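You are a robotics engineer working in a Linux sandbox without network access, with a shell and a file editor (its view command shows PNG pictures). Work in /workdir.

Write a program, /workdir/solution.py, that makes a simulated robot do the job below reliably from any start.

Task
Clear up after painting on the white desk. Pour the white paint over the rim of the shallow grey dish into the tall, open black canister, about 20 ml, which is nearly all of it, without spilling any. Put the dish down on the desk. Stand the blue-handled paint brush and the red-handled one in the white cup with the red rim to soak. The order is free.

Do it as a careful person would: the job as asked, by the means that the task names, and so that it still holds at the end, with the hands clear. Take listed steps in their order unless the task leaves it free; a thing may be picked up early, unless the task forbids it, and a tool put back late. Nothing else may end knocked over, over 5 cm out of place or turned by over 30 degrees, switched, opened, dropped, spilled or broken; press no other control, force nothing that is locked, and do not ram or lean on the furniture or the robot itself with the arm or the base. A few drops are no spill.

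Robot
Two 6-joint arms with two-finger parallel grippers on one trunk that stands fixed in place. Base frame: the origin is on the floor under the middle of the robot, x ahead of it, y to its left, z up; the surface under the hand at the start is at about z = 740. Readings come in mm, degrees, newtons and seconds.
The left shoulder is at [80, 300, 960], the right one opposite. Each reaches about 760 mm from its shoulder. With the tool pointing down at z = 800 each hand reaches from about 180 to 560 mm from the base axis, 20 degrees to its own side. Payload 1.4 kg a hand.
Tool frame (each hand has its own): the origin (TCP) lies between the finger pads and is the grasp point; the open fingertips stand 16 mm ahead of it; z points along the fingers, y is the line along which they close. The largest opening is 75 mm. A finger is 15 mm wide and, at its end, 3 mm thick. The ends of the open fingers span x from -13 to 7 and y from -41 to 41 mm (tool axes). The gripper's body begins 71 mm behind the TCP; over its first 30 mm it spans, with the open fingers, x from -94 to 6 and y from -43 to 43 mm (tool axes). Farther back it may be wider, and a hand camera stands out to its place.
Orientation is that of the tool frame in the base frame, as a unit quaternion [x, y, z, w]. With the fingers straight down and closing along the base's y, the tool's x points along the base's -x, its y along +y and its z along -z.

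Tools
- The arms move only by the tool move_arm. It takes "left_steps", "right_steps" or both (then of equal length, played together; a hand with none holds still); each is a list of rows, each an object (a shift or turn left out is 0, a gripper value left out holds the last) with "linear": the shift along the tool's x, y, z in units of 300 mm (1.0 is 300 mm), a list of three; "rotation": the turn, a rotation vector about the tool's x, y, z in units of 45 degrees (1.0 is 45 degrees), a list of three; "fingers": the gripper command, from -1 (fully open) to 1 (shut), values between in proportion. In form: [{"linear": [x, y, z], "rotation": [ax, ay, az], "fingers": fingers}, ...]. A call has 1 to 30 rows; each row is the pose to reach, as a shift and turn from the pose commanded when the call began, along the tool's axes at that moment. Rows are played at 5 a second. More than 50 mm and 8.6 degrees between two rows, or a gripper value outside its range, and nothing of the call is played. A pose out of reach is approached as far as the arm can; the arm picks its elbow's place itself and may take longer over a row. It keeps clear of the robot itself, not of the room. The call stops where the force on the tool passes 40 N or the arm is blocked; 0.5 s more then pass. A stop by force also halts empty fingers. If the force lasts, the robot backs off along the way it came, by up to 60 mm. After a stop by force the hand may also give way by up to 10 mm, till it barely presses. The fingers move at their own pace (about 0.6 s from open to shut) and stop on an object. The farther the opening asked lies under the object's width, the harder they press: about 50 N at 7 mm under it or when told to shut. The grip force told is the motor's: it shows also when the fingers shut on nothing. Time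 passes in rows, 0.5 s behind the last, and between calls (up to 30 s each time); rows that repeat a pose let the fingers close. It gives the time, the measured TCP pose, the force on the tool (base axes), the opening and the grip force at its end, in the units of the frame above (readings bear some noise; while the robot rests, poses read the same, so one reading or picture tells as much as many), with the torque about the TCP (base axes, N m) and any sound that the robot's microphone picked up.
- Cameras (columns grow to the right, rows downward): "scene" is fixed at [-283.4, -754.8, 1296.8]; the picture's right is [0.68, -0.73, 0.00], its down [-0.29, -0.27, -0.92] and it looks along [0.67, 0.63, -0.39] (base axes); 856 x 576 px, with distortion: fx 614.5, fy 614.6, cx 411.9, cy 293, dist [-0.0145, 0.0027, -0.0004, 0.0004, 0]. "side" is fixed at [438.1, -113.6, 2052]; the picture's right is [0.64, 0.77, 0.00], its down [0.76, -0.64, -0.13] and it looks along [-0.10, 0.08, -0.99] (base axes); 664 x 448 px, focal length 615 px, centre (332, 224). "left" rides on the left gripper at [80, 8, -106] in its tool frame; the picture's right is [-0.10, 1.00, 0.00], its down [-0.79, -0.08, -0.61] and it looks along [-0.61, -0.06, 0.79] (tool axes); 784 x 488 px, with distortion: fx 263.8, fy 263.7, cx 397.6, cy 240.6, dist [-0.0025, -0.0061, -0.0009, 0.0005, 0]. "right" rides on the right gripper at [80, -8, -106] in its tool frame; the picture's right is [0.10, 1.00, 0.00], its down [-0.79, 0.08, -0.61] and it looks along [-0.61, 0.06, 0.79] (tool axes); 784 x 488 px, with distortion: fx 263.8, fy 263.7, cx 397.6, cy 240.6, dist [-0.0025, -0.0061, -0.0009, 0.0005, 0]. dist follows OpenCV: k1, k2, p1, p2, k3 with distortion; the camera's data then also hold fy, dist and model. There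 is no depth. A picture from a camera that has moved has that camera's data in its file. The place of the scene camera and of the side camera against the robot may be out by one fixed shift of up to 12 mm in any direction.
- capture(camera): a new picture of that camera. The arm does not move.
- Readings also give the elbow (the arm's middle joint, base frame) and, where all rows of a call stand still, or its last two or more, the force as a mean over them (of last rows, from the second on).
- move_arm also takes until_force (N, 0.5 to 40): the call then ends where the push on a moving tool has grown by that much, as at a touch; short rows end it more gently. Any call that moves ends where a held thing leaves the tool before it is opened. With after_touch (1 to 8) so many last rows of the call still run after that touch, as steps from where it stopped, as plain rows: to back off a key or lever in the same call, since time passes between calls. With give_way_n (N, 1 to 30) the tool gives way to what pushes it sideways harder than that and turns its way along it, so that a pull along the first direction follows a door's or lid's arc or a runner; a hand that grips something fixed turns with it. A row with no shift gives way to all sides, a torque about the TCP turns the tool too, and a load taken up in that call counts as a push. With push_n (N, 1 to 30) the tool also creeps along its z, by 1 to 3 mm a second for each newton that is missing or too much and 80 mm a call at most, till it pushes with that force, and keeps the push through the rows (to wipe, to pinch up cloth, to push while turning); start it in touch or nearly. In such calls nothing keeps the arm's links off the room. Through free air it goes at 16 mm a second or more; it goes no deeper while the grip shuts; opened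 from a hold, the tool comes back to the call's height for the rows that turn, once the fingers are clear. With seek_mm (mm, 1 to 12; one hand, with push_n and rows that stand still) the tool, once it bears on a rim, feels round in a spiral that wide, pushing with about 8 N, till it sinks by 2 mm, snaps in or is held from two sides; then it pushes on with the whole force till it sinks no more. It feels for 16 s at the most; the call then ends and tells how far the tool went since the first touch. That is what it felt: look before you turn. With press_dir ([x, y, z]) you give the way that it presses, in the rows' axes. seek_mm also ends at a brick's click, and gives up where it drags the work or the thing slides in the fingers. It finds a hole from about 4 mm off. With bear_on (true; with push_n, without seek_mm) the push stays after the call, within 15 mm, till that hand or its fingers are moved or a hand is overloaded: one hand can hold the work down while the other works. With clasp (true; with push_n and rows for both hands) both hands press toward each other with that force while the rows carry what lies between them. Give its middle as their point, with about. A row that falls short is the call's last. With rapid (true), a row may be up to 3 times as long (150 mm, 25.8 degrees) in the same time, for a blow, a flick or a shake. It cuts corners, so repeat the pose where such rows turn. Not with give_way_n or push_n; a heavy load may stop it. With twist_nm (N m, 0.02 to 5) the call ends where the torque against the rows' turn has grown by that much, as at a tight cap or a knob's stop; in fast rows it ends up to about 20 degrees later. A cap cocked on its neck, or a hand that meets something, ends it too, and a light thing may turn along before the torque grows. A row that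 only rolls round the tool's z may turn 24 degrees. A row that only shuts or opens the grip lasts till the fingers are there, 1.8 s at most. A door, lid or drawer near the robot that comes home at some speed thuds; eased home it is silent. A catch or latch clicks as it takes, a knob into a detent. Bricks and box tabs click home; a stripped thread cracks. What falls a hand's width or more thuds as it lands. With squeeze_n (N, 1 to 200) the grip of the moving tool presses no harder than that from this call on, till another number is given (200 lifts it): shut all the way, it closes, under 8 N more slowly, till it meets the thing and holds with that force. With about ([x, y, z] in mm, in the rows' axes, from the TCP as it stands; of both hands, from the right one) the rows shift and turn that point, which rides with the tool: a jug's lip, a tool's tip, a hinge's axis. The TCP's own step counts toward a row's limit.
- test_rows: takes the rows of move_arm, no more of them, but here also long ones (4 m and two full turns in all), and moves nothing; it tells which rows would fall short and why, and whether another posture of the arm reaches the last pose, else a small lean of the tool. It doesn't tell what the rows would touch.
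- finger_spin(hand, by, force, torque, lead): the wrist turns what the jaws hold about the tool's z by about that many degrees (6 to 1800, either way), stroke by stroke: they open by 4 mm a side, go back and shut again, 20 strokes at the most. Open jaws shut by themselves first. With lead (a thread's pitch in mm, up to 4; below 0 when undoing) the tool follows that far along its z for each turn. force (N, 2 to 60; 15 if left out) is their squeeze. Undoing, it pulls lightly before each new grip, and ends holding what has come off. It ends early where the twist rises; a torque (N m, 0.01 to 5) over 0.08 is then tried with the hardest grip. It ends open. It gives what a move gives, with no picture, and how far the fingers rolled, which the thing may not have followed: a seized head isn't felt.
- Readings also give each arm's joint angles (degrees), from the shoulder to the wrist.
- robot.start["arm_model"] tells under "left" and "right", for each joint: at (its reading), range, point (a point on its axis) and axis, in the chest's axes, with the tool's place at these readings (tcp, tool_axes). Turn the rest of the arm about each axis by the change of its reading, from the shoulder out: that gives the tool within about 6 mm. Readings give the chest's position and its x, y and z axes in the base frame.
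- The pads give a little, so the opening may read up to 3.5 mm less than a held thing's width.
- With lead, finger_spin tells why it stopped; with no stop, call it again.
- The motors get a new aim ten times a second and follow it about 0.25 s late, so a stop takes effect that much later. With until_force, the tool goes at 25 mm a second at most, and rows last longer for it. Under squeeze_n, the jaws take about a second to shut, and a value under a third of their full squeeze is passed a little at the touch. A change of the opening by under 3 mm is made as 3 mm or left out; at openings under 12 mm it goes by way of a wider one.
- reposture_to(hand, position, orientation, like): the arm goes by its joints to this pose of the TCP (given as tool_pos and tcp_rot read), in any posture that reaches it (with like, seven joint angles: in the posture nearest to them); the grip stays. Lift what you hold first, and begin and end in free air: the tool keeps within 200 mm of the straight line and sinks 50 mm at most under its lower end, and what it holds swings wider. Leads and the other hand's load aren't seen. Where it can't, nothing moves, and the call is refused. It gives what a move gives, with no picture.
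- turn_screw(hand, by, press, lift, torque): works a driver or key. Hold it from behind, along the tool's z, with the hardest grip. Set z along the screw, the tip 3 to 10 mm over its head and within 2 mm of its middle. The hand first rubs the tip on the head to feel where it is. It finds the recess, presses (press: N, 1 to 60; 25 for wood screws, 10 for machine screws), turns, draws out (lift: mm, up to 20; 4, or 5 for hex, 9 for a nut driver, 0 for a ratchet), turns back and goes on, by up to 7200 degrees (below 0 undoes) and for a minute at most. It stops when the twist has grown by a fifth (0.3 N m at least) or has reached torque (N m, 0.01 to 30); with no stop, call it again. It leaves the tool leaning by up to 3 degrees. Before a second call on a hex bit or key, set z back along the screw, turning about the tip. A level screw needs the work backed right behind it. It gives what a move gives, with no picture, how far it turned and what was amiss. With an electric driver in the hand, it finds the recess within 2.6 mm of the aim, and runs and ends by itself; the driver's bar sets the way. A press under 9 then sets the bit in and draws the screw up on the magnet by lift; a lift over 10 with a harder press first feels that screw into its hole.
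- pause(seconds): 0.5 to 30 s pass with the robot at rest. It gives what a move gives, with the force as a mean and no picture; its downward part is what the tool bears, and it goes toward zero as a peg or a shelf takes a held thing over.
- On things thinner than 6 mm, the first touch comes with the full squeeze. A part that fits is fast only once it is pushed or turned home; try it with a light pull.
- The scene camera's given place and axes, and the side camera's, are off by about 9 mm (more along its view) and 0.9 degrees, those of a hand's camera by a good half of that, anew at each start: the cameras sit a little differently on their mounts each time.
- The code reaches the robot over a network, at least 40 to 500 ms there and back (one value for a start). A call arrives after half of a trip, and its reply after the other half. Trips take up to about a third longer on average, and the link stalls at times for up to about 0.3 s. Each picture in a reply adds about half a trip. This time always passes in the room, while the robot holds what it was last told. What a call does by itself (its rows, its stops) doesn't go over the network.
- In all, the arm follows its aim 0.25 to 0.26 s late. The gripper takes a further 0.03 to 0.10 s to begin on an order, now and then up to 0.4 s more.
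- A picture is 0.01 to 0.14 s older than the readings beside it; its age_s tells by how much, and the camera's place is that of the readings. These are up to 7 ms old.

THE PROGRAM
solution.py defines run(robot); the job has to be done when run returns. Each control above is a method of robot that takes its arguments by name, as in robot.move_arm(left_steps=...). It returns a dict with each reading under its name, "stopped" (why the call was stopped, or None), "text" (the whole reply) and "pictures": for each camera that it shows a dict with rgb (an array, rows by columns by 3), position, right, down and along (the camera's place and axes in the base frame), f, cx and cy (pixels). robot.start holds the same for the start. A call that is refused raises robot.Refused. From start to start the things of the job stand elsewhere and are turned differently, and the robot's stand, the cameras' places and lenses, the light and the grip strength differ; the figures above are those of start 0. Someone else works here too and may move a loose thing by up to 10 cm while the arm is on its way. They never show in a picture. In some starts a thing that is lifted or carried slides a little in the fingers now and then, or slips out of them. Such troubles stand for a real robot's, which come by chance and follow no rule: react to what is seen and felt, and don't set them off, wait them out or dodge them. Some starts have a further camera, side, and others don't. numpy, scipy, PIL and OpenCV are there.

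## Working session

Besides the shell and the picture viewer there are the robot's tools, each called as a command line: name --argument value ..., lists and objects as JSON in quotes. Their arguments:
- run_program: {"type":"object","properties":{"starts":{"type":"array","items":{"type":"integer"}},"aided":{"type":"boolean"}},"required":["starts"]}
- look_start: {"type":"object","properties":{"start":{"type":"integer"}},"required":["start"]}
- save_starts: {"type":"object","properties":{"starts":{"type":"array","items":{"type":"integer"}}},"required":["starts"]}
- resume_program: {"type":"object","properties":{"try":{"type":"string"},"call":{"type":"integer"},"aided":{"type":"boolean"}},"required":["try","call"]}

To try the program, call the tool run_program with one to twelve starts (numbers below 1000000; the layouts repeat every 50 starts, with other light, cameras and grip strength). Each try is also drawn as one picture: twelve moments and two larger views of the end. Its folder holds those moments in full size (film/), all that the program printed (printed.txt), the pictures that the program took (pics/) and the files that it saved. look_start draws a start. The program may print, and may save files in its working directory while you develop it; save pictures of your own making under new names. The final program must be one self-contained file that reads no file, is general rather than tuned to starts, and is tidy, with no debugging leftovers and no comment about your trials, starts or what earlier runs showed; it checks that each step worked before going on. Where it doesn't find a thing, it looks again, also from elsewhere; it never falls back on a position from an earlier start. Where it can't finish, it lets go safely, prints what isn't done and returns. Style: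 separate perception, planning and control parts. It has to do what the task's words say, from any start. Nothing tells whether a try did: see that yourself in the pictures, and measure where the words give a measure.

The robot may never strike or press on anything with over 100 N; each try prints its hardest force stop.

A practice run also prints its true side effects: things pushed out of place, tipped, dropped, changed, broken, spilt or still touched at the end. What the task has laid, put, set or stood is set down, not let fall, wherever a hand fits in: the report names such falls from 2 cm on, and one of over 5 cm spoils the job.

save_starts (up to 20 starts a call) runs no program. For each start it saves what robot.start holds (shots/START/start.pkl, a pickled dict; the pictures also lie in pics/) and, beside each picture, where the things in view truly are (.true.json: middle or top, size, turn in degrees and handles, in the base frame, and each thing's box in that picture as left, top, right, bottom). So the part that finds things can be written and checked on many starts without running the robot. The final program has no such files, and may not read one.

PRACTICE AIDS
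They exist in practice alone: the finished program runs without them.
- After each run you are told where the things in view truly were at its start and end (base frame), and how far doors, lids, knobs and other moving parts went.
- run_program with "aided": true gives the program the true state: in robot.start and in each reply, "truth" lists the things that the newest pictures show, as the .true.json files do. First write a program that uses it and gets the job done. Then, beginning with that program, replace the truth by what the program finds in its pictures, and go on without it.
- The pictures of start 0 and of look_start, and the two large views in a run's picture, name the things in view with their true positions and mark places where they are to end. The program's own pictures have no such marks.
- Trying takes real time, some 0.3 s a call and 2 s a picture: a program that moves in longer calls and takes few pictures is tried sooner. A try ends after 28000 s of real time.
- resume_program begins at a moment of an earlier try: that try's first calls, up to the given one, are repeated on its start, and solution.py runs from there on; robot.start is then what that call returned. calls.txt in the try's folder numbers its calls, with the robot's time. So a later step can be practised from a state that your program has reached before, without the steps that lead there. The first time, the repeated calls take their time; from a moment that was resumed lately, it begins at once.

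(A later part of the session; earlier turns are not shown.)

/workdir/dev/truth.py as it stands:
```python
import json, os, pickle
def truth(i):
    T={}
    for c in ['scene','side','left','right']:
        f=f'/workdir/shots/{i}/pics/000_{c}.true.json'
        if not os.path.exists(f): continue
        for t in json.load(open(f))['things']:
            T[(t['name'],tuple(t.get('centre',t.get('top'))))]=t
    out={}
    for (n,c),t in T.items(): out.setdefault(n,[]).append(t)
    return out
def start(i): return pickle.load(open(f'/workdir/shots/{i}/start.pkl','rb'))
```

```bash
cd /workdir; cat > dev/base.py <<'E'
import numpy as np, cv2
from scipy.spatial.transform import Rotation, Slerp
from scipy.optimize import least_squares
UP=np.array([0.,0.,1.])
def unit(v):
    v=np.asarray(v,float); return v/np.linalg.norm(v,axis=-1,keepdims=True)
def turn(axis,deg): return Rotation.from_rotvec(unit(axis)*np.radians(deg)).as_matrix()
def pose(R=np.eye(3),p=(0,0,0)):
    T=np.eye(4); T[:3,:3]=R; T[:3,3]=p; return T
def inv(T): return pose(T[:3,:3].T,-T[:3,:3].T@T[:3,3])
def apply(T,P): return np.asarray(P)@T[:3,:3].T+T[:3,3]
def rotvec(R): return np.degrees(Rotation.from_matrix(R).as_rotvec())
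DOWN=np.diag([-1.,1.,-1.])
def attitude(yaw,lean,side=0):
    return turn(UP,yaw)@turn([1,0,0],side)@turn([0,1,0],-lean)@DOWN
class Kinematics:
    def __init__(s,model,chest):
        k=[i for i,a in enumerate(model['axis']) if np.linalg.norm(a)>.5]; s.k=k
        s.at=np.array(model['at'])[k]; s.range=np.array(model['range'])[k]
        s.point=np.array(model['point'])[k]+chest; s.axis=unit(np.array(model['axis'])[k])
        u,_,vt=np.linalg.svd(np.array(model['tool_axes']).T)
        s.home=pose(u@vt,np.array(model['tcp'])+chest)
        P,A=s.point,s.axis
        s.base=np.array([P[0,0],P[0,1],P[1,2]])
        wrist=P[5]+A[5]*np.dot(P[4]-P[5],A[5])
        s.wrist_in_tool=apply(inv(s.home),wrist)
        s.offset=np.linalg.norm((P[1]-P[0])[:2])
        s.lengths=[np.linalg.norm(b-a) for a,b in ((P[1],P[2]),(P[2],P[3]),(P[3],wrist))]
        s.sign=np.array([A[0,2],1,1,1,-np.sign(A[4]@s.home[:3,0]),np.sign(A[5]@s.home[:3,2])]).round()
        s.zero=np.zeros(6); s.zero=s.at-s.solve(s.home[None])[0][0]
    def solve(s,T):
        R=T[:,:3,:3]; z=R[:,:,2]
        W=T[:,:3,3]+R@s.wrist_in_tool
        d=W-s.base; az=np.arctan2(d[:,1],d[:,0])
        f=np.stack([np.cos(az),np.sin(az),0*az],1); n=np.cross(UP,f)
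        pitch=np.arctan2((z*f).sum(1),z[:,2])%(2*np.pi)
        yaw=np.arcsin(np.clip((z*n).sum(1),-1,1))
        x0=f*np.cos(pitch)[:,None]-UP*np.sin(pitch)[:,None]
        roll=np.arctan2(-(x0*R[:,:,1]).sum(1),(x0*R[:,:,0]).sum(1))
        a,b,c=s.lengths
        r=np.hypot(d[:,0],d[:,1])-s.offset-c*np.sin(pitch); h=d[:,2]-c*np.cos(pitch)
        span=np.hypot(r,h)
        elbow=np.arccos(np.clip((span**2-a*a-b*b)/(2*a*b),-1,1))
        sh=np.arctan2(r,h)-np.arctan2(b*np.sin(elbow),a+b*np.cos(elbow))
        q=np.degrees(np.stack([az,sh,elbow,pitch-sh-elbow,yaw,roll],1))*s.sign+s.zero
        S=s.base+f*s.offset
        E=S+a*(f*np.sin(sh)[:,None]+UP*np.cos(sh)[:,None])
        K=S+f*r[:,None]+UP*h[:,None]
        return q,a+b-span,np.stack([S,E,K,W],1)
    def forward(s,q):
        T=np.eye(4)
        for p,a,d in zip(s.point,s.axis,np.asarray(q)-s.at):
            R=turn(a,d); T=T@pose(R,p-R@p)
        return T@s.home
E
python3 - <<'E'
import sys; sys.path.insert(0,'dev')
from truth import *; from base import *
np.set_printoptions(suppress=True,linewidth=170,precision=1)
s=start(0)
K={h:Kinematics(s['arm_model'][h],np.array(s['chest position'])) for h in('left','right')}
for h,k in K.items():
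    print(k.lengths,k.offset,k.wrist_in_tool,k.sign,k.zero,k.base)
    rng=np.random.default_rng(0)
    for _ in range(3):
        q=k.at+rng.uniform(-1,1,6)*[50,20,30,60,60,100]
        print(q,k.solve(k.forward(q)[None])[0][0]-q)
def ok(k,Ts,ms=12,mq=6):
    q,sl,_=k.solve(np.array(Ts))
    return min((sl.min()-ms),((q-k.range[:,0]).min()-mq),((k.range[:,1]-q).min()-mq))>=0
k=K['left']
for i in range(50):
    T=truth(i); g=lambda n: np.array(T[n][0]['centre'])
    D,C=g('mixing dish'),g('canister'); D[2]=757
    res=[]
    for side in(1,-1):
        best=None
        for lean in range(0,65,5):
            az=np.degrees(np.arctan2(*(D-k.base)[1::-1]))
            gy=[]
            for dy in range(-60,61,10):
                R=attitude(az+dy,lean); u=side*turn(UP,az+dy)@[0,1,0]
                G=pose(R,D-49*u+[0,0,6])
                if ok(k,[G,pose(R,G[:3,3]+[0,0,190])]): gy.append(dy)
            if not gy: continue
            az=np.degrees(np.arctan2(*(C-k.base)[1::-1])); py=[]
            for dy in range(-60,61,10):
              for lipang in (-30,0,30,45,60):
                Y=turn(UP,az+dy); u=side*Y@[0,1,0]; f=Y@[1,0,0]
                l=u*np.cos(np.radians(lipang))-f*np.sin(np.radians(lipang))
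                G=pose(attitude(az+dy,lean),-49*u+[0,0,6]-50*l)
                Ts=[pose(turn(np.cross(UP,l),t),[C[0],C[1],935-t*.25]-10*l)@G for t in(0,15,30,45,60,70)]
                if ok(k,Ts): py.append((dy,lipang))
            if py: best=(lean,gy[0],gy[-1],py[:3]); break
        res.append(best)
    print(i,int(np.linalg.norm((D-k.base)[:2])),int(np.linalg.norm((C-k.base)[:2])),res)
E
```

```text
[np.float64(264.0366830574872), np.float64(252.27399786739812), np.float64(74.01061289551419)] 20.000249998437518 [ -43.9   -0.  -166.4] [-1.  1.  1.  1.  1. -1.] [  0.    0.   13.7 -13.8  90.    0. ] [ 60.  299.9 960.1]
[ 13.4  17.2  64.8   4.1 127.3  82.3] [-0.  0. -0. -0. -0.  0.]
[ 10.4  35.6  94.9 114.3 127.6 -99.7] [-0. -0. -0.  0.  0.  0.]
[ 35.5   7.8 106.1  23.2 133.3   8. ] [-0.  0.  0. -0. -0. -0.]
[np.float64(263.99321960989835), np.float64(252.23088629269816), np.float64(74.05736814164885)] 20.000249998437518 [ -44.    -0.  -166.3] [ 1.  1.  1.  1. -1.  1.] [  0.   -0.   13.8 -13.8  90.    0. ] [  60.  -300.1  960.1]
[ 13.4  17.6  65.8   1.9 127.9  82.3] [ 0. -0.  0. -0. -0.  0.]
[ 10.4  36.   95.9 112.1 128.3 -99.8] [ 0.  0. -0.  0.  0.  0.]
[ 35.5   8.2 107.1  21.  133.9   8. ] [ 0. -0.  0.  0. -0.  0.]
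0 501 445 [(15, -60, -30, [(-40, 45), (-40, 60), (-30, 45)]), (15, 30, 60, [(-10, 0), (0, 0), (0, 30)])]
1 458 548 [(30, -60, 60, [(-40, 45), (-40, 60), (-30, 30)]), (30, -60, 60, [(20, 30), (30, 30), (30, 45)])]
2 467 586 [(35, -60, 60, [(-30, 30)]), (35, -60, 60, [(30, 30)])]
3 507 550 [(30, -60, 30, [(-40, 45), (-40, 60), (-30, 30)]), (30, -30, 60, [(20, 30), (30, 30), (30, 45)])]
4 441 531 [(25, -60, 60, [(-30, 30), (-30, 45), (-20, 30)]), (25, -60, 60, [(20, 30), (30, 30), (30, 45)])]
5 494 650 [(50, -60, 60, [(-40, 30), (-30, 30)]), (50, -60, 60, [(30, 30), (40, 30)])]
6 634 627 [(50, -40, 0, [(-40, 30), (-40, 45), (-30, 30)]), (50, 0, 40, [(0, 0), (10, 0), (10, 30)])]
7 514 462 [(15, -50, -50, [(-40, 45), (-40, 60), (-30, 45)]), (15, 50, 50, [(0, 0), (10, 30), (20, 30)])]
8 513 599 [(40, -60, 40, [(-40, 30), (-40, 45), (-30, 30)]), (40, -40, 60, [(20, 30), (30, 30), (40, 30)])]
9 504 578 [(35, -60, 40, [(-40, 45), (-30, 30), (-20, 30)]), (35, -40, 60, [(20, 30), (30, 30), (40, 45)])]
10 446 523 [(20, -60, 50, [(-30, 30)]), (20, -50, 60, [(30, 30)])]
11 431 582 [(35, -60, 60, [(-40, 45), (-30, 30)]), (35, -60, 60, [(30, 30), (40, 45)])]
12 519 496 [(20, -60, -20, [(-40, 60), (-30, 30), (-30, 45)]), (20, 20, 60, [(0, 0), (20, 30), (30, 30)])]
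13 579 520 [(35, -40, -10, [(-40, 45), (-30, 30), (-30, 45)]), (35, 10, 40, [(-30, -30), (-20, 0), (-10, 0)])]
14 579 560 [(35, -40, -10, [(-40, 45), (-30, 30), (-30, 45)]), (35, 10, 40, [(0, 0), (10, 0), (10, 30)])]
15 432 568 [(30, -60, 60, [(-30, 30)]), (30, -60, 60, [(30, 30)])]
16 434 587 [(35, -60, 60, [(-30, 30)]), (35, -60, 60, [(30, 30)])]
17 472 494 [(15, -60, 10, [(-40, 45)]), (15, -10, 60, [(40, 45)])]
18 399 610 [(40, -60, 60, [(-40, 30), (-30, 30)]), (40, -60, 60, [(30, 30), (40, 30)])]
19 515 582 [(35, -60, 30, [(-40, 45), (-30, 30)]), (35, -30, 60, [(30, 30), (40, 45)])]
20 559 620 [(45, -60, 30, [(-40, 30), (-40, 45), (-30, 30)]), (45, -30, 60, [(20, 30), (30, 30), (40, 30)])]
21 575 643 [(50, -60, 30, [(-50, 45), (-40, 30), (-40, 45)]), (50, -30, 60, [(20, 30), (30, 30), (40, 30)])]
22 442 571 [(35, -60, 60, [(-40, 45), (-30, 30), (-30, 45)]), (35, -60, 60, [(20, 30), (30, 30), (30, 45)])]
23 436 541 [(25, -60, 60, [(-30, 30)]), (25, -60, 60, [(30, 30)])]
24 388 555 [(30, -60, 60, [(-40, 45), (-30, 30), (-20, 30)]), (30, -60, 60, [(20, 30), (30, 30), (40, 45)])]
25 499 496 [(15, -60, -30, [(-40, 45)]), (15, 30, 60, [(40, 45)])]
26 497 521 [(20, -60, 0, [(-30, 30)]), (20, 0, 60, [(30, 30)])]
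27 507 535 [(25, -60, 10, [(-30, 30)]), (25, -10, 60, [(30, 30)])]
28 523 561 [(30, -60, 20, [(-40, 45), (-30, 30)]), (30, -20, 60, [(30, 30), (40, 45)])]
29 504 613 [(40, -60, 50, [(-30, 30)]), (40, -50, 60, [(30, 30)])]
30 385 578 [(35, -60, 60, [(-40, 45), (-30, 30), (-20, 30)]), (35, -60, 60, [(20, 30), (30, 30), (40, 45)])]
31 480 520 [(20, -60, 20, [(-30, 30)]), (20, -20, 60, [(30, 30)])]
32 515 551 [(30, -60, 20, [(-40, 45), (-30, 30), (-30, 45)]), (30, -20, 60, [(20, 30), (30, 30), (30, 45)])]
33 529 456 [(20, -50, -40, [(-40, 60), (-30, 30), (-30, 45)]), (20, 40, 50, [(-30, -30), (-20, 0), (-10, 0)])]
34 583 618 [(45, -60, 20, [(-40, 30), (-40, 45), (-30, 30)]), (45, -20, 60, [(10, 0), (20, 30), (30, 30)])]
35 528 554 [(30, -60, 10, [(-40, 45), (-30, 30), (-30, 45)]), (30, -10, 60, [(20, 30), (30, 30), (30, 45)])]
36 433 582 [(35, -60, 60, [(-40, 45), (-30, 30)]), (35, -60, 60, [(30, 30), (40, 45)])]
37 532 562 [(30, -60, 10, [(-40, 45), (-30, 30)]), (30, -10, 60, [(30, 30), (40, 45)])]
38 523 620 [(45, -60, 40, [(-40, 30), (-40, 45), (-30, 30)]), (45, -40, 60, [(20, 30), (30, 30), (30, 45)])]
39 574 626 [(45, -60, 20, [(-40, 30), (-30, 30)]), (45, -20, 60, [(30, 30), (40, 30)])]
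40 564 494 [(30, -40, -20, [(-40, 45), (-30, 30), (-30, 45)]), (30, 20, 40, [(-30, -30), (-20, 0), (-10, 0)])]
41 413 489 [(15, -60, 60, [(-40, 45), (-40, 60)]), (15, -60, 60, [(40, 45), (40, 60)])]
42 623 627 [(45, -40, -10, [(-40, 30), (-30, 30)]), (45, 10, 40, [(30, 30), (40, 30)])]
43 407 502 [(15, -60, 60, [(-40, 45)]), (15, -60, 60, [(40, 45)])]
44 416 520 [(20, -60, 60, [(-30, 30)]), (20, -60, 60, [(30, 30)])]
45 545 546 [(25, -50, -30, [(-30, 30)]), (25, 30, 50, [(30, 30)])]
46 368 563 [(30, -60, 60, [(-40, 45), (-30, 30)]), (30, -60, 60, [(30, 30), (40, 45)])]
47 531 581 [(35, -60, 20, [(-40, 45), (-30, 30)]), (35, -20, 60, [(30, 30), (40, 45)])]
48 425 541 [(25, -60, 60, [(-30, 30)]), (25, -60, 60, [(30, 30)])]
49 556 671 [(55, -60, 40, [(-40, 30), (-30, 30)]), (55, -40, 60, [(30, 30), (40, 30)])]
```

```bash
cd /workdir; cat > dev/probe_arm.py <<'E'
import pickle
def read_pose(r,h): return pose(Rotation.from_quat(r[h+'_tcp_rot']).as_matrix(),r[h+'_tool_pos'])
class Arm:
    def __init__(s,robot,h):
        s.robot=robot; s.h=h; s.r=robot.start
        s.k=Kinematics(robot.start['arm_model'][h],np.array(robot.start['chest position']))
        s.cmd=read_pose(s.r,h); s.log=[]
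    @property
    def T(s): return read_pose(s.r,s.h)
    def go(s,T,mm=30,deg=6,width=None,smooth=True,**kw):
        d=inv(s.cmd)@T; rv=rotvec(d[:3,:3])
        n=int(min(30,max(1,np.ceil(1.4*max(np.linalg.norm(d[:3,3])/mm,np.linalg.norm(rv)/deg)))))
        rows=[]
        for i in range(1,n+1):
            t=i/n; t=t-0.4*np.sin(2*np.pi*t)/(2*np.pi) if smooth else t
            row={'linear':list(d[:3,3]*t/300),'rotation':list(rv*t/45)}
            if width is not None: row['fingers']=1-2*width/75
            rows.append(row)
        s.r=s.robot.move_arm(**{s.h+'_steps':rows},**kw); s.cmd=T
        if s.r['stopped']: print('stopped',s.r['stopped']); s.cmd=s.T
        e=s.T[:3,3]-T[:3,3]
        print(s.h,n,'err',e.round(1),rotvec(s.T[:3,:3]@T[:3,:3].T).round(1),s.r[s.h+'_force'],s.r[s.h+'_width'],s.r[s.h+'_finger_force'])
    def snap(s,*more):
        c=s.robot.capture(camera=s.h)
        rec={k:v for k,v in s.r.items() if k not in('pictures',)}; rec['truth']=c.get('truth')
        rec['pic']=c['pictures'][s.h]; rec['hand']=s.h
        for m in more: rec[m]=s.robot.capture(camera=m)['pictures'][m]
        s.log.append(rec); return rec
def find(truth,n): return [np.array(t['centre']) for t in truth if t['name']==n]
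E
cat > dev/p2.py <<'E'
def run(robot):
    tr=robot.start['truth']; D=find(tr,'mixing dish')[0]; C=find(tr,'canister')[0]; U=find(tr,'rinsing cup')[0]
    out=[]
    for h,sg in(('left',1),('right',-1)):
        a=Arm(robot,h); a.snap()
        home=pose(attitude(0,15),[380,sg*300,1010])
        a.go(pose(a.cmd[:3,:3],a.cmd[:3,3]+[0,0,90])); a.go(home); a.snap(); a.go(home,width=0); a.snap()
        M=(D+U+C)/3
        for (x,y,z,yaw,lean,side) in [(-130,120*sg,1000,-25*sg,10,0),(-130,0,1000,-35*sg,15,0),(-130,0,1000,15*sg,15,0),(-130,0,1000,-80*sg,15,0),(-60,0,1000,-30*sg,30,0),(-150,0,960,-30*sg,0,0),(-130,0,1000,-30*sg,20,25),(-130,0,1000,-30*sg,20,-25),(-110,0,960,-30*sg,45,0),(-200,0,940,-30*sg,25,0),(-130,0,1000,-35*sg,15,0)]:
            T=pose(attitude(yaw,lean,side),[M[0]+x,M[1]+y-(60 if sg<0 else 0),z])
            for _ in range(30):
                q,sl,_=a.k.solve(T[None])
                if sl[0]>10: break
                T[:2,3]+=unit(a.k.base[:2]-T[:2,3])*10
            for _ in range(10):
                q,sl,_=a.k.solve(T[None])
                if q[0,3]<84: break
                T[2,3]-=4; T[:3,:3]=T[:3,:3]@turn([0,1,0],-2)
            a.go(T); a.snap()
        a.go(home,width=75)
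        out+=a.log
    pickle.dump(out,open('data.pkl','wb'))
E
cat dev/base.py dev/probe_arm.py dev/p2.py > solution.py
```

```text
(no output)
```

run_program --starts '[1,2,3,4]' --aided true

```text
start 1: the program ran to its end; ended at 82 s after 58 calls; force stops 0; side effects: none; picture: runs/005_start1/film.png
truly, at the start (base frame, mm): mixing dish middle [420.0, 16.0, 748.0], turned 114.0 degrees; canister middle [604.0, 228.0, 820.0], turned -55.0 degrees; white hobby desk top [510.0, 0.0, 740.0], turned -180.0 degrees; paint brush middle [451.0, -219.0, 743.0], turned 180.0 degrees; rinsing cup middle [590.0, 90.0, 783.0], turned -23.0 degrees; paint brush middle [531.0, -239.0, 743.0], turned -180.0 degrees; canister lid middle [430.0, 270.0, 751.0], turned -180.0 degrees; paper sheet middle [450.0, 458.0, 862.0], its own corners [[631.0, 475.0, 862.0], [374.0, 623.0, 861.0], [269.0, 441.0, 859.0], [526.0, 294.0, 851.0]], 100% lying open; shoe box lid middle [504.0, 474.0, 861.0], turned to -0.0 degrees (shut 0.0, open 125.0); shoe box middle [504.0, 474.0, 799.0], turned -180.0 degrees; bag clip middle [587.0, -390.0, 749.0], turned 165.0 degrees; bag clip jaw middle [585.0, -402.0, 749.0], turned to -0.0 degrees (shut 0.0, open 32.0); soda bottle middle [545.0, -515.0, 852.0], turned -165.0 degrees; lid middle [545.0, -515.0, 959.0], turned -165.0 degrees; glue cap middle [656.0, -150.0, 928.0], turned -162.0 degrees; paper note middle [664.0, -337.0, 741.0], its own corners [[707.0, -292.0, 740.0], [608.0, -309.0, 740.0], [621.0, -383.0, 740.0], [720.0, -365.0, 740.0]], 100% lying open
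truly, at the end (base frame, mm): mixing dish middle [420.0, 16.0, 748.0], turned 114.0 degrees; canister middle [604.0, 228.0, 820.0], turned -55.0 degrees; white hobby desk top [510.0, 0.0, 740.0], turned -180.0 degrees; paint brush middle [451.0, -219.0, 743.0], turned 180.0 degrees; rinsing cup middle [590.0, 90.0, 783.0], turned -23.0 degrees; paint brush middle [531.0, -239.0, 743.0], turned -180.0 degrees; paper sheet middle [450.0, 458.0, 862.0], its own corners [[631.0, 475.0, 862.0], [374.0, 623.0, 861.0], [269.0, 441.0, 859.0], [526.0, 294.0, 851.0]], 100% lying open; canister lid middle [430.0, 270.0, 751.0], turned -180.0 degrees; shoe box lid middle [504.0, 474.0, 861.0], turned to -0.0 degrees (shut 0.0, open 125.0); lid middle [545.0, -515.0, 959.0], turned -165.0 degrees; shoe box middle [504.0, 474.0, 799.0], turned -180.0 degrees; glue cap middle [656.0, -150.0, 928.0], turned -162.0 degrees; soda bottle middle [545.0, -515.0, 852.0], turned -165.0 degrees; bag clip middle [587.0, -390.0, 749.0], turned 165.0 degrees; bag clip jaw middle [585.0, -402.0, 749.0], turned to -0.0 degrees (shut 0.0, open 32.0); glue bottle middle [656.0, -150.0, 826.0], turned -162.0 degrees
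truly, parts that move: shoe box lid turns from 0 (shut) to 125 (open) degrees: -0 at the start, -0 to -0 on the way, -0 at the end; bag clip jaw turns from 0 (shut) to 32 (open) degrees: -0 at the start, -0 to -0 on the way, -0 at the end
left 5 err [ 0.9  1.  -5.1] [0.  1.  0.1] [-2.3, 0.5, -2.1] 75.0 0.1
left 4 err [ 0.6  1.6 -1.3] [0.2 0.4 0.1] [5.6, 0.6, 3.1] 75.0 0.0
left 1 err [ 0.5  1.1 -2. ] [-0.   0.3  0.1] [1.9, 0.1, 1.4] 0.0 39.1
left 6 err [-0.9  2.8  1. ] [ 0.1 -0.4  0.3] [-7.1, 2.3, -4.1] 0.0 39.5
left 6 err [-2.5  3.6  2.1] [-0.3  0.3 -0.2] [-4.3, 3.1, -1.7] 0.0 39.6
left 12 err [-0.8  0.4  2. ] [-0.5 -0.  -0.6] [-2.6, 2.0, -1.1] 0.0 39.7
left 23 err [-0.2  1.8  1.5] [ 0.1 -0.5  0.3] [-2.4, 2.3, -1.1] 0.0 39.5
left 13 err [-1.6 -1.7 -2.8] [ 0.3  0.6 -0.8] [1.8, -0.8, 0.3] 0.0 39.6
left 7 err [-0.5  0.2  3.9] [-0.4 -0.1 -0.1] [-5.5, 3.6, -1.9] 0.0 39.6
left 8 err [ 0.   0.5 -2.8] [-0.1  0.8  0.4] [3.4, -1.2, 1.3] 0.0 40.1
left 12 err [-0.6  0.7  3.7] [ 0.1 -0.8  0.2] [-2.7, -0.1, -0.3] 0.0 39.2
left 9 err [ 0.3  1.1 -3.2] [-0.3  0.7  0.3] [2.6, -1.4, -0.1] 0.0 39.3
left 5 err [-1.2  0.9 -4. ] [ 0.   0.3 -0.3] [-3.3, 2.6, -3.5] 0.0 39.0
left 5 err [-1.4 -0.5  2.1] [-0.  -0.4  0.4] [-7.4, 2.9, -3.3] 0.0 39.9
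left 9 err [ 2.4 -1.6 -1.3] [-0.1  0.1 -0.1] [6.9, -0.2, 2.9] 75.0 0.0
right 5 err [-0.4 -0.1 -6.1] [-0.   0.8  0. ] [-0.9, 0.1, -1.9] 75.0 0.0
right 4 err [ 1.  -1.1 -0.5] [-0.2  0.4  0.1] [4.8, -0.7, 2.0] 75.0 0.0
right 1 err [ 0.  -0.8 -1.5] [-0.1  0.3  0.1] [4.0, 0.1, 1.8] 0.0 42.8
right 11 err [ 0.2 -2.1  1.7] [ 0.1 -0.1  0.1] [-9.5, -6.7, -6.9] 0.0 42.8
right 5 err [-0.  -2.4  3.1] [0.1 0.2 0. ] [0.7, -0.1, 0.9] 0.0 42.7
right 12 err [ 0.9  0.3 -4.7] [-0.2  0.4  0. ] [-0.2, -2.2, -2.0] 0.0 42.9
right 23 err [ 0.1 -0.1  2.3] [ 0.2 -0.4 -0.1] [-8.5, -7.7, -5.2] 0.0 42.4
right 13 err [-4.7 -0.7  2.5] [-0.1  0.4  0.5] [-4.9, -4.5, -3.5] 0.0 42.5
right 7 err [ 3.2 -0.8 -4.4] [-0.5 -0.3  0. ] [5.4, 5.5, 1.5] 0.0 42.5
right 7 err [ 0.  -1.  -5.6] [-0.9  0.3  0. ] [4.8, 4.3, 1.8] 0.0 42.9
right 12 err [1.2 1.3 4.5] [ 1.2 -0.2  0.5] [0.9, -1.1, 0.6] 0.0 42.7
right 8 err [-1.5  0.2 -5.5] [-1.   0.6 -0.2] [5.0, 5.5, 0.3] 0.0 42.9
right 5 err [ 1.5 -1.   1.4] [ 0.1 -0.4  0.2] [-3.5, -5.9, -2.7] 0.0 42.9
right 4 err [-0.7 -0.2  4.2] [ 0.  -0.4 -0.4] [-5.9, -5.6, -3.6] 0.0 42.6
right 16 err [ 0.7  0.7 -1. ] [-0.3  0.2 -0.3] [4.8, 0.9, 2.1] 75.0 0.1

start 2: the program ran to its end; ended at 81 s after 58 calls; force stops 0; side effects: none; picture: runs/005_start2/film.png
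truly, at the start (base frame, mm): mixing dish middle [446.0, 36.0, 748.0], turned 157.0 degrees; canister middle [640.0, 215.0, 820.0], turned -43.0 degrees; white hobby desk top [510.0, 0.0, 740.0], turned -180.0 degrees; paint brush middle [451.0, -219.0, 743.0], turned 180.0 degrees; rinsing cup middle [574.0, -48.0, 783.0], turned -74.0 degrees; paint brush middle [531.0, -239.0, 743.0], turned -180.0 degrees; canister lid middle [430.0, 270.0, 751.0], turned -180.0 degrees; paper sheet middle [450.0, 458.0, 862.0], its own corners [[631.0, 475.0, 862.0], [374.0, 623.0, 861.0], [269.0, 441.0, 859.0], [526.0, 294.0, 851.0]], 100% lying open; shoe box lid middle [504.0, 474.0, 861.0], turned to -0.0 degrees (shut 0.0, open 125.0); shoe box middle [504.0, 474.0, 799.0], turned -180.0 degrees; bag clip middle [587.0, -390.0, 749.0], turned 165.0 degrees; bag clip jaw middle [585.0, -402.0, 749.0], turned to -0.0 degrees (shut 0.0, open 32.0); soda bottle middle [545.0, -515.0, 852.0], turned -165.0 degrees; lid middle [545.0, -515.0, 959.0], turned -165.0 degrees; glue cap middle [656.0, -150.0, 928.0], turned -162.0 degrees; paper note middle [664.0, -337.0, 741.0], its own corners [[707.0, -292.0, 740.0], [608.0, -309.0, 740.0], [621.0, -383.0, 740.0], [720.0, -365.0, 740.0]], 100% lying open
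truly, at the end (base frame, mm): mixing dish middle [446.0, 36.0, 748.0], turned 157.0 degrees; canister middle [640.0, 215.0, 820.0], turned -43.0 degrees; white hobby desk top [510.0, 0.0, 740.0], turned -180.0 degrees; paint brush middle [451.0, -219.0, 743.0], turned 180.0 degrees; rinsing cup middle [574.0, -48.0, 783.0], turned -74.0 degrees; paint brush middle [531.0, -239.0, 743.0], turned -180.0 degrees; paper sheet middle [450.0, 458.0, 862.0], its own corners [[631.0, 475.0, 862.0], [374.0, 623.0, 861.0], [269.0, 441.0, 859.0], [526.0, 294.0, 851.0]], 100% lying open; canister lid middle [430.0, 270.0, 751.0], turned -180.0 degrees; shoe box lid middle [504.0, 474.0, 861.0], turned to -0.0 degrees (shut 0.0, open 125.0); lid middle [545.0, -515.0, 959.0], turned -165.0 degrees; shoe box middle [504.0, 474.0, 799.0], turned -180.0 degrees; soda bottle middle [545.0, -515.0, 852.0], turned -165.0 degrees; glue cap middle [656.0, -150.0, 928.0], turned -162.0 degrees; bag clip middle [587.0, -390.0, 749.0], turned 165.0 degrees; bag clip jaw middle [585.0, -402.0, 749.0], turned to -0.0 degrees (shut 0.0, open 32.0); glue bottle middle [656.0, -150.0, 826.0], turned -162.0 degrees
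truly, parts that move: shoe box lid turns from 0 (shut) to 125 (open) degrees: -0 at the start, -0 to -0 on the way, -0 at the end; bag clip jaw turns from 0 (shut) to 32 (open) degrees: -0 at the start, -0 to -0 on the way, -0 at the end
left 5 err [-1.1  0.6 -5.6] [-0.   0.9  0. ] [-0.3, -0.6, -2.5] 75.0 0.0
left 4 err [ 0.8  2.1 -1.7] [0.1 0.5 0.2] [4.2, -0.1, 0.9] 75.0 0.1
left 1 err [ 0.6  1.9 -2.3] [0.1 0.6 0.2] [2.3, 1.0, 2.0] 0.0 41.3
left 6 err [1.3 3.4 1. ] [ 0.  -0.2  0.4] [-6.3, 3.6, -3.2] 0.0 40.3
left 6 err [-1.4  1.3  4.1] [-0.3 -0.1 -0.3] [-5.9, 4.9, -3.3] 0.0 41.1
left 12 err [-0.6  0.4  1.9] [-0.6 -0.  -0.2] [-4.8, 3.9, -2.6] 0.0 40.6
left 23 err [0.3 0.7 2.8] [ 0.  -0.4  0.6] [0.7, -0.9, 0.2] 0.0 41.0
left 13 err [-1.1 -1.5 -3.2] [ 0.2  0.5 -0.6] [4.7, -3.8, 4.6] 0.0 41.0
left 7 err [1.1 0.7 3.2] [-0.4 -0.3 -0.1] [-0.5, 2.1, -0.4] 0.0 40.9
left 7 err [-0.   1.6 -4.7] [-0.2  0.9  0.2] [5.3, -4.6, 4.0] 0.0 41.3
left 12 err [-0.6  0.3  1.7] [ 0.4 -0.4 -0. ] [2.6, -1.2, 2.2] 0.0 40.7
left 9 err [ 0.4  0.9 -2. ] [-0.1  0.8  0.4] [3.5, -0.3, 2.7] 0.0 40.1
left 5 err [-0.9  1.2 -2.1] [-0.   0.1 -0.3] [0.3, 0.0, -0.4] 0.0 40.7
left 5 err [-1.9  1.3  1.9] [-0.  -0.5 -0.1] [-1.6, -0.2, -0.5] 0.0 40.8
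left 12 err [-0.1 -0.9 -2.6] [0.2 0.6 0. ] [6.5, -0.2, 1.8] 74.5 0.0
right 5 err [-0.9  0.9 -4.4] [-0.   0.8  0. ] [1.5, -0.5, -1.6] 75.0 0.0
right 4 err [ 1.2  0.7 -1.8] [0.2 0.7 0.1] [1.9, -0.1, 0.3] 75.0 0.1
right 1 err [ 1.8  0.4 -1.3] [-0.   0.3  0.2] [2.2, -1.3, 1.0] 0.0 39.4
right 10 err [ 0.4 -0.8  1.2] [ 0.2 -0.4 -0.5] [5.7, 2.0, 2.7] 0.0 39.1
right 6 err [-0.1 -0.2  2.8] [ 0.2 -0.4  0.1] [-5.7, -4.2, -3.2] 0.0 39.1
right 12 err [ 0.9  0.2 -4.3] [-0.1  0.6  0.2] [8.1, 5.9, 2.9] 0.0 38.7
right 23 err [-0.4  0.   2.1] [-0.1 -0.4 -0.2] [-5.7, -4.0, -3.5] 0.0 39.0
right 13 err [-2.4  1.1  3.1] [0.2 0.  0.5] [-0.1, 0.5, 1.8] 0.0 39.5
right 7 err [ 2.  -0.4 -0.5] [-0.2 -0.3  0. ] [-1.9, -3.0, -0.9] 0.0 39.3
right 7 err [-0.4 -0.7 -7.6] [-0.9  0.7  0.4] [0.5, 1.2, -1.8] 0.0 39.2
right 12 err [ 0.8 -0.6  4.1] [ 0.8 -0.2 -0. ] [-4.3, -7.6, -4.1] 0.0 39.0
right 9 err [-0.   0.3 -5.4] [-0.8  0.5 -0.2] [4.8, 3.9, 1.0] 0.0 39.0
right 5 err [ 1.2 -2.1  2.6] [ 0.  -0.6  0. ] [-0.1, -0.8, 0.9] 0.0 39.6
right 4 err [-0.7 -0.3  2.8] [ 0.  -0.4 -0.1] [-8.7, -8.2, -5.8] 0.0 39.2
right 14 err [ 1.1  0.6 -1.5] [-0.2  0.3 -0.3] [5.8, 1.0, 2.6] 75.0 0.0

start 3: the program ran to its end; ended at 77 s after 58 calls; force stops 0; side effects: none; picture: runs/005_start3/film.png
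truly, at the start (base frame, mm): mixing dish middle [499.0, 45.0, 748.0], turned -108.0 degrees; canister middle [603.0, 209.0, 820.0], turned 128.0 degrees; white hobby desk top [510.0, 0.0, 740.0], turned -180.0 degrees; paint brush middle [451.0, -219.0, 743.0], turned 180.0 degrees; rinsing cup middle [627.0, 25.0, 783.0], turned -69.0 degrees; paint brush middle [531.0, -239.0, 743.0], turned -180.0 degrees; canister lid middle [430.0, 270.0, 751.0], turned -180.0 degrees; paper sheet middle [450.0, 458.0, 862.0], its own corners [[631.0, 475.0, 862.0], [374.0, 623.0, 861.0], [269.0, 441.0, 859.0], [526.0, 294.0, 851.0]], 100% lying open; shoe box lid middle [504.0, 474.0, 861.0], turned to -0.0 degrees (shut 0.0, open 125.0); shoe box middle [504.0, 474.0, 799.0], turned -180.0 degrees; bag clip middle [587.0, -390.0, 749.0], turned 165.0 degrees; bag clip jaw middle [585.0, -402.0, 749.0], turned to -0.0 degrees (shut 0.0, open 32.0); soda bottle middle [545.0, -515.0, 852.0], turned -165.0 degrees; lid middle [545.0, -515.0, 959.0], turned -165.0 degrees; glue cap middle [656.0, -150.0, 928.0], turned -162.0 degrees; paper note middle [664.0, -337.0, 741.0], its own corners [[707.0, -292.0, 740.0], [608.0, -309.0, 740.0], [621.0, -383.0, 740.0], [720.0, -365.0, 740.0]], 100% lying open
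truly, at the end (base frame, mm): mixing dish middle [499.0, 45.0, 748.0], turned -108.0 degrees; canister middle [603.0, 209.0, 820.0], turned 128.0 degrees; white hobby desk top [510.0, 0.0, 740.0], turned -180.0 degrees; paint brush middle [451.0, -219.0, 743.0], turned 180.0 degrees; rinsing cup middle [627.0, 25.0, 783.0], turned -69.0 degrees; paint brush middle [531.0, -239.0, 743.0], turned -180.0 degrees; paper sheet middle [450.0, 458.0, 862.0], its own corners [[631.0, 475.0, 862.0], [374.0, 623.0, 861.0], [269.0, 441.0, 859.0], [526.0, 294.0, 851.0]], 100% lying open; canister lid middle [430.0, 270.0, 751.0], turned -180.0 degrees; shoe box lid middle [504.0, 474.0, 861.0], turned to -0.0 degrees (shut 0.0, open 125.0); lid middle [545.0, -515.0, 959.0], turned -165.0 degrees; shoe box middle [504.0, 474.0, 799.0], turned -180.0 degrees; glue cap middle [656.0, -150.0, 928.0], turned -162.0 degrees; soda bottle middle [545.0, -515.0, 852.0], turned -165.0 degrees; bag clip middle [587.0, -390.0, 749.0], turned 165.0 degrees; bag clip jaw middle [585.0, -402.0, 749.0], turned to -0.0 degrees (shut 0.0, open 32.0); glue bottle middle [656.0, -150.0, 826.0], turned -162.0 degrees
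truly, parts that move: shoe box lid turns from 0 (shut) to 125 (open) degrees: -0 at the start, -0 to -0 on the way, -0 at the end; bag clip jaw turns from 0 (shut) to 32 (open) degrees: -0 at the start, -0 to -0 on the way, -0 at the end
left 5 err [-0.5 -0.5 -5.6] [0.  0.8 0. ] [-0.6, -0.3, -2.4] 75.1 0.0
left 4 err [-0.2  0.4 -1.2] [ 0.2  0.5 -0.1] [5.9, -0.1, 3.3] 75.1 0.0
left 1 err [-0.3  0.5 -0.9] [ 0.2  0.5 -0.1] [3.7, 0.2, 1.7] 0.0 45.6
left 6 err [-2.2  1.8  2.8] [ 0.1 -0.6  0.7] [-9.6, 3.1, -6.1] 0.0 45.9
left 6 err [-2.6  1.8  2.1] [-0.2 -0.  -0.1] [-5.9, 4.3, -5.0] 0.0 46.1
left 12 err [-0.6  0.6  3. ] [-0.5 -0.1 -0.5] [-3.4, 3.0, -2.4] 0.0 45.8
left 23 err [-0.9 -0.4  1.9] [-0.  -0.6  0. ] [-5.8, 1.3, -2.8] 0.0 46.3
left 13 err [-2.6 -1.3 -3.1] [ 0.3  0.6 -0.8] [2.7, -2.2, 0.8] 0.0 46.5
left 7 err [1.4 2.9 3.1] [-0.5 -0.5 -0.1] [-8.8, 6.2, -4.0] 0.0 46.0
left 7 err [ 0.4  0.5 -4.9] [-0.2  0.6  0.2] [0.5, -0.5, 0.4] 0.0 46.0
left 12 err [0.3 0.1 4.4] [-0.  -0.8  0.3] [0.8, -1.3, 1.8] 0.0 45.9
left 9 err [ 2.1  0.7 -2.7] [-0.2  1.1  0.3] [5.1, -1.6, 1.5] 0.0 45.6
left 5 err [ 0.7  1.8 -4.5] [ 0.1  0.6 -0.2] [-1.6, 1.6, -2.4] 0.0 46.3
left 5 err [-2.8  1.5  1.3] [-0.  -0.4  0.1] [-10.9, 6.2, -6.2] 0.0 46.4
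left 11 err [ 0.4 -1.4 -1.4] [0.  0.2 0. ] [4.5, 0.2, 2.4] 74.9 0.2
right 5 err [-0.6  0.1 -5.9] [-0.   0.9  0. ] [-0.6, -0.1, -3.0] 75.1 0.0
right 4 err [ 1.  -0.6 -1. ] [-0.   0.6  0.1] [3.7, -0.5, 2.1] 75.1 0.2
right 1 err [ 0.6  0.3 -1.8] [0.1 0.6 0.2] [3.1, -1.7, 0.9] 0.0 46.1
right 11 err [ 0.  -2.5  3.5] [ 0.1 -0.1 -0.3] [-7.9, -4.6, -4.6] 0.0 46.3
right 5 err [-1.  -1.2  1.9] [0.3 0.  0. ] [-9.8, -9.0, -5.6] 0.0 46.6
right 12 err [ 1.2 -0.2 -1.5] [0.2 0.4 0.3] [4.3, 3.2, 2.0] 0.0 46.4
right 23 err [0.  1.5 2. ] [ 0.1 -0.8 -0.3] [-1.8, -0.5, -0.9] 0.0 45.8
right 13 err [-3.8  1.6  2.5] [0.1 0.2 1. ] [-7.6, -5.7, -3.7] 0.0 45.8
right 7 err [ 3.  -0.1 -3.6] [-0.5 -0.3  0. ] [6.4, 6.0, 2.2] 0.0 46.4
right 7 err [-3.1 -1.2  1. ] [-0.6 -0.   0.3] [-10.5, -4.8, -3.7] 0.0 45.7
right 12 err [1.1 1.  5.7] [ 1.  -0.5  0.3] [-0.4, -0.8, 1.2] 0.0 46.2
right 9 err [-1.7  1.2 -5. ] [-0.7  0.6 -0.2] [3.8, 4.4, 0.9] 0.0 45.9
right 5 err [ 1.3 -3.   1.2] [ 0.1 -0.7 -0.1] [-3.5, -4.8, -2.0] 0.0 46.0
right 4 err [ 0.2 -0.6  3.5] [-0.  -0.3 -0.2] [-8.3, -6.6, -5.5] 0.0 45.9
right 14 err [ 2.   0.8 -0.3] [-0.3 -0.1 -0.2] [4.4, 1.5, 2.4] 74.9 0.0

start 4: the program ran to its end; ended at 77 s after 58 calls; force stops 0; side effects: none; picture: runs/005_start4/film.png
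truly, at the start (base frame, mm): mixing dish middle [373.0, -11.0, 748.0], turned 152.0 degrees; canister middle [566.0, 136.0, 820.0], turned 11.0 degrees; white hobby desk top [460.0, -50.0, 740.0], turned -180.0 degrees; paint brush middle [401.0, -269.0, 743.0], turned 180.0 degrees; rinsing cup middle [511.0, -29.0, 783.0], turned -42.0 degrees; paint brush middle [481.0, -289.0, 743.0], turned -180.0 degrees; paper sheet middle [404.0, 411.0, 862.0], its own corners [[586.0, 424.0, 862.0], [332.0, 577.0, 861.0], [223.0, 397.0, 860.0], [477.0, 245.0, 851.0]], 100% lying open; shoe box lid middle [454.0, 424.0, 861.0], turned to -0.0 degrees (shut 0.0, open 125.0); canister lid middle [380.0, 220.0, 751.0], turned -180.0 degrees; shoe box middle [454.0, 424.0, 799.0], turned 180.0 degrees; glue cap middle [606.0, -200.0, 928.0], turned -162.0 degrees; bag clip middle [537.0, -440.0, 749.0], turned 165.0 degrees; glue bottle middle [606.0, -200.0, 826.0], turned -162.0 degrees; bag clip jaw middle [535.0, -452.0, 749.0], turned to -0.0 degrees (shut 0.0, open 32.0); paper note middle [614.0, -387.0, 741.0], its own corners [[657.0, -342.0, 740.0], [558.0, -359.0, 740.0], [571.0, -433.0, 740.0], [670.0, -415.0, 740.0]], 100% lying open; soda bottle middle [495.0, -565.0, 852.0], turned -165.0 degrees
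truly, at the end (base frame, mm): mixing dish middle [373.0, -11.0, 748.0], turned 152.0 degrees; canister middle [566.0, 136.0, 820.0], turned 11.0 degrees; white hobby desk top [460.0, -50.0, 740.0], turned -180.0 degrees; paint brush middle [401.0, -269.0, 743.0], turned 180.0 degrees; rinsing cup middle [511.0, -29.0, 783.0], turned -42.0 degrees; paint brush middle [481.0, -289.0, 743.0], turned -180.0 degrees; paper sheet middle [404.0, 411.0, 862.0], its own corners [[586.0, 424.0, 862.0], [332.0, 577.0, 861.0], [223.0, 397.0, 860.0], [477.0, 245.0, 851.0]], 100% lying open; shoe box lid middle [454.0, 424.0, 861.0], turned to -0.0 degrees (shut 0.0, open 125.0); canister lid middle [380.0, 220.0, 751.0], turned -180.0 degrees; glue cap middle [606.0, -200.0, 928.0], turned -162.0 degrees; shoe box middle [454.0, 424.0, 799.0], turned 180.0 degrees; lid middle [495.0, -565.0, 959.0], turned -165.0 degrees; glue bottle middle [606.0, -200.0, 826.0], turned -162.0 degrees; bag clip middle [537.0, -440.0, 749.0], turned 165.0 degrees; bag clip jaw middle [535.0, -452.0, 749.0], turned to -0.0 degrees (shut 0.0, open 32.0); soda bottle middle [495.0, -565.0, 852.0], turned -165.0 degrees
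truly, parts that move: shoe box lid turns from 0 (shut) to 125 (open) degrees: -0 at the start, -0 to -0 on the way, -0 at the end; bag clip jaw turns from 0 (shut) to 32 (open) degrees: -0 at the start, -0 to -0 on the way, -0 at the end
left 5 err [-0.3  0.2 -4.1] [ 0.   0.6 -0.1] [-0.6, -0.3, -2.0] 74.9 0.1
left 4 err [ 1.  -0.5 -2.3] [ 0.1  0.6 -0.2] [4.1, -0.1, 0.5] 74.9 0.1
left 1 err [ 0.9 -0.3 -2.2] [ 0.1  0.3 -0.2] [3.5, -0.8, 2.0] 0.0 40.6
left 8 err [-0.8  1.6 -0.1] [-0.2 -0.5  0.5] [-4.7, 2.8, -3.0] 0.0 40.8
left 6 err [-0.9  1.3  1. ] [-0.4 -0.  -0.2] [-5.0, 6.0, -3.9] 0.0 40.6
left 12 err [-1.5  0.3  2. ] [-0.3 -0.2 -0.4] [-5.9, 6.6, -4.1] 0.0 41.2
left 23 err [-0.7  0.7  0.7] [ 0.  -0.3  0.3] [-1.8, 2.3, -2.6] 0.0 40.9
left 13 err [-2.  -2.3 -4.2] [ 0.2  0.8 -0.8] [6.1, -5.0, 2.7] 0.0 40.9
left 7 err [0.7 2.8 1.8] [-0.  -0.6  0.1] [0.6, 0.3, 0.1] 0.0 40.4
left 8 err [-0.8  1.  -3.6] [0.5 0.8 0.1] [3.5, -5.5, 2.5] 0.0 40.6
left 12 err [ 0.3 -1.  -3.6] [ 0.8  0.4 -0. ] [7.2, -4.8, 2.9] 0.0 41.4
left 9 err [ 0.2  0.1 -2.3] [0.1 0.7 0.2] [1.8, -1.4, 2.1] 0.0 41.0
left 5 err [-1.   1.9  0.9] [-0.  -0.2 -0.3] [-1.3, 4.0, -2.6] 0.0 41.2
left 5 err [-3.6 -1.3  1.4] [ 0.  -0.7  0.2] [-5.7, 4.7, -3.6] 0.0 41.1
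left 13 err [-0.5 -1.2 -3.1] [0.1 0.4 0. ] [-1.5, -1.0, -2.1] 74.9 0.0
right 5 err [-1.8 -0.7 -5.1] [-0.1  0.8  0.1] [-5.9, -0.4, -3.4] 74.9 0.0
right 4 err [-0.6 -1.5 -1.4] [-0.3  0.7 -0. ] [4.5, -0.3, 2.6] 74.9 0.1
right 1 err [-0.9 -1.1 -2.2] [-0.2  0.6  0.1] [0.8, -0.5, 0.4] 0.0 40.0
right 8 err [-0.3 -1.1  1.6] [ 0.  -0.1 -0.1] [-5.2, -3.1, -2.9] 0.0 39.5
right 6 err [-0.9 -1.2  0.7] [0.  0.1 0.2] [-2.6, -2.4, -3.7] 0.0 40.3
right 12 err [-0.2 -0.1  1.7] [0.2 0.  0.2] [0.8, -0.2, 0.0] 0.0 39.8
right 23 err [ 0.9 -0.7  1. ] [-0.  -0.4 -0.4] [2.8, 2.3, 2.5] 0.0 40.6
right 13 err [-1.9  1.9 -6.1] [-0.3  0.7  0.7] [0.9, -0.3, -0.9] 0.0 40.4
right 7 err [ 2.5 -2.4  2. ] [-0.  -0.4  0.2] [-5.1, -5.1, -2.9] 0.0 39.8
right 8 err [ 0.4 -0.4 -4.5] [-1.2  0.4  0. ] [3.0, 1.1, 0.2] 0.0 39.7
right 12 err [-1.3 -1.1  1.6] [0.5 0.2 0.4] [-2.3, -5.5, -0.7] 0.0 39.9
right 9 err [-1.  -0.1 -2.1] [-0.6  0.5 -0.2] [3.2, 3.7, 1.8] 0.0 40.0
right 5 err [ 1.1 -3.7 -0.4] [-0.1 -0.3 -0.1] [-0.1, 0.5, -0.3] 0.0 40.3
right 5 err [-0.5 -1.1  0.5] [ 0.2 -0.6 -0.1] [-4.8, -4.6, -4.5] 0.0 40.2
right 13 err [ 0.4  0.8 -3.5] [-0.4  0.4 -0.2] [0.8, 0.9, 1.3] 74.5 0.1
```

```bash
cd /workdir
python3 - <<'E'
import pickle, numpy as np, cv2
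d=pickle.load(open('runs/005_start2/data.pkl','rb'))
ims=[d[i]['pic']['rgb'] for i in (2,3,4,7,11,12,18,21)]
cv2.imwrite('view/a.png',np.vstack([np.hstack(ims[k:k+2]) for k in (0,2,4,6)])[:,:,::-1])
E
```

```text
(no output)
```

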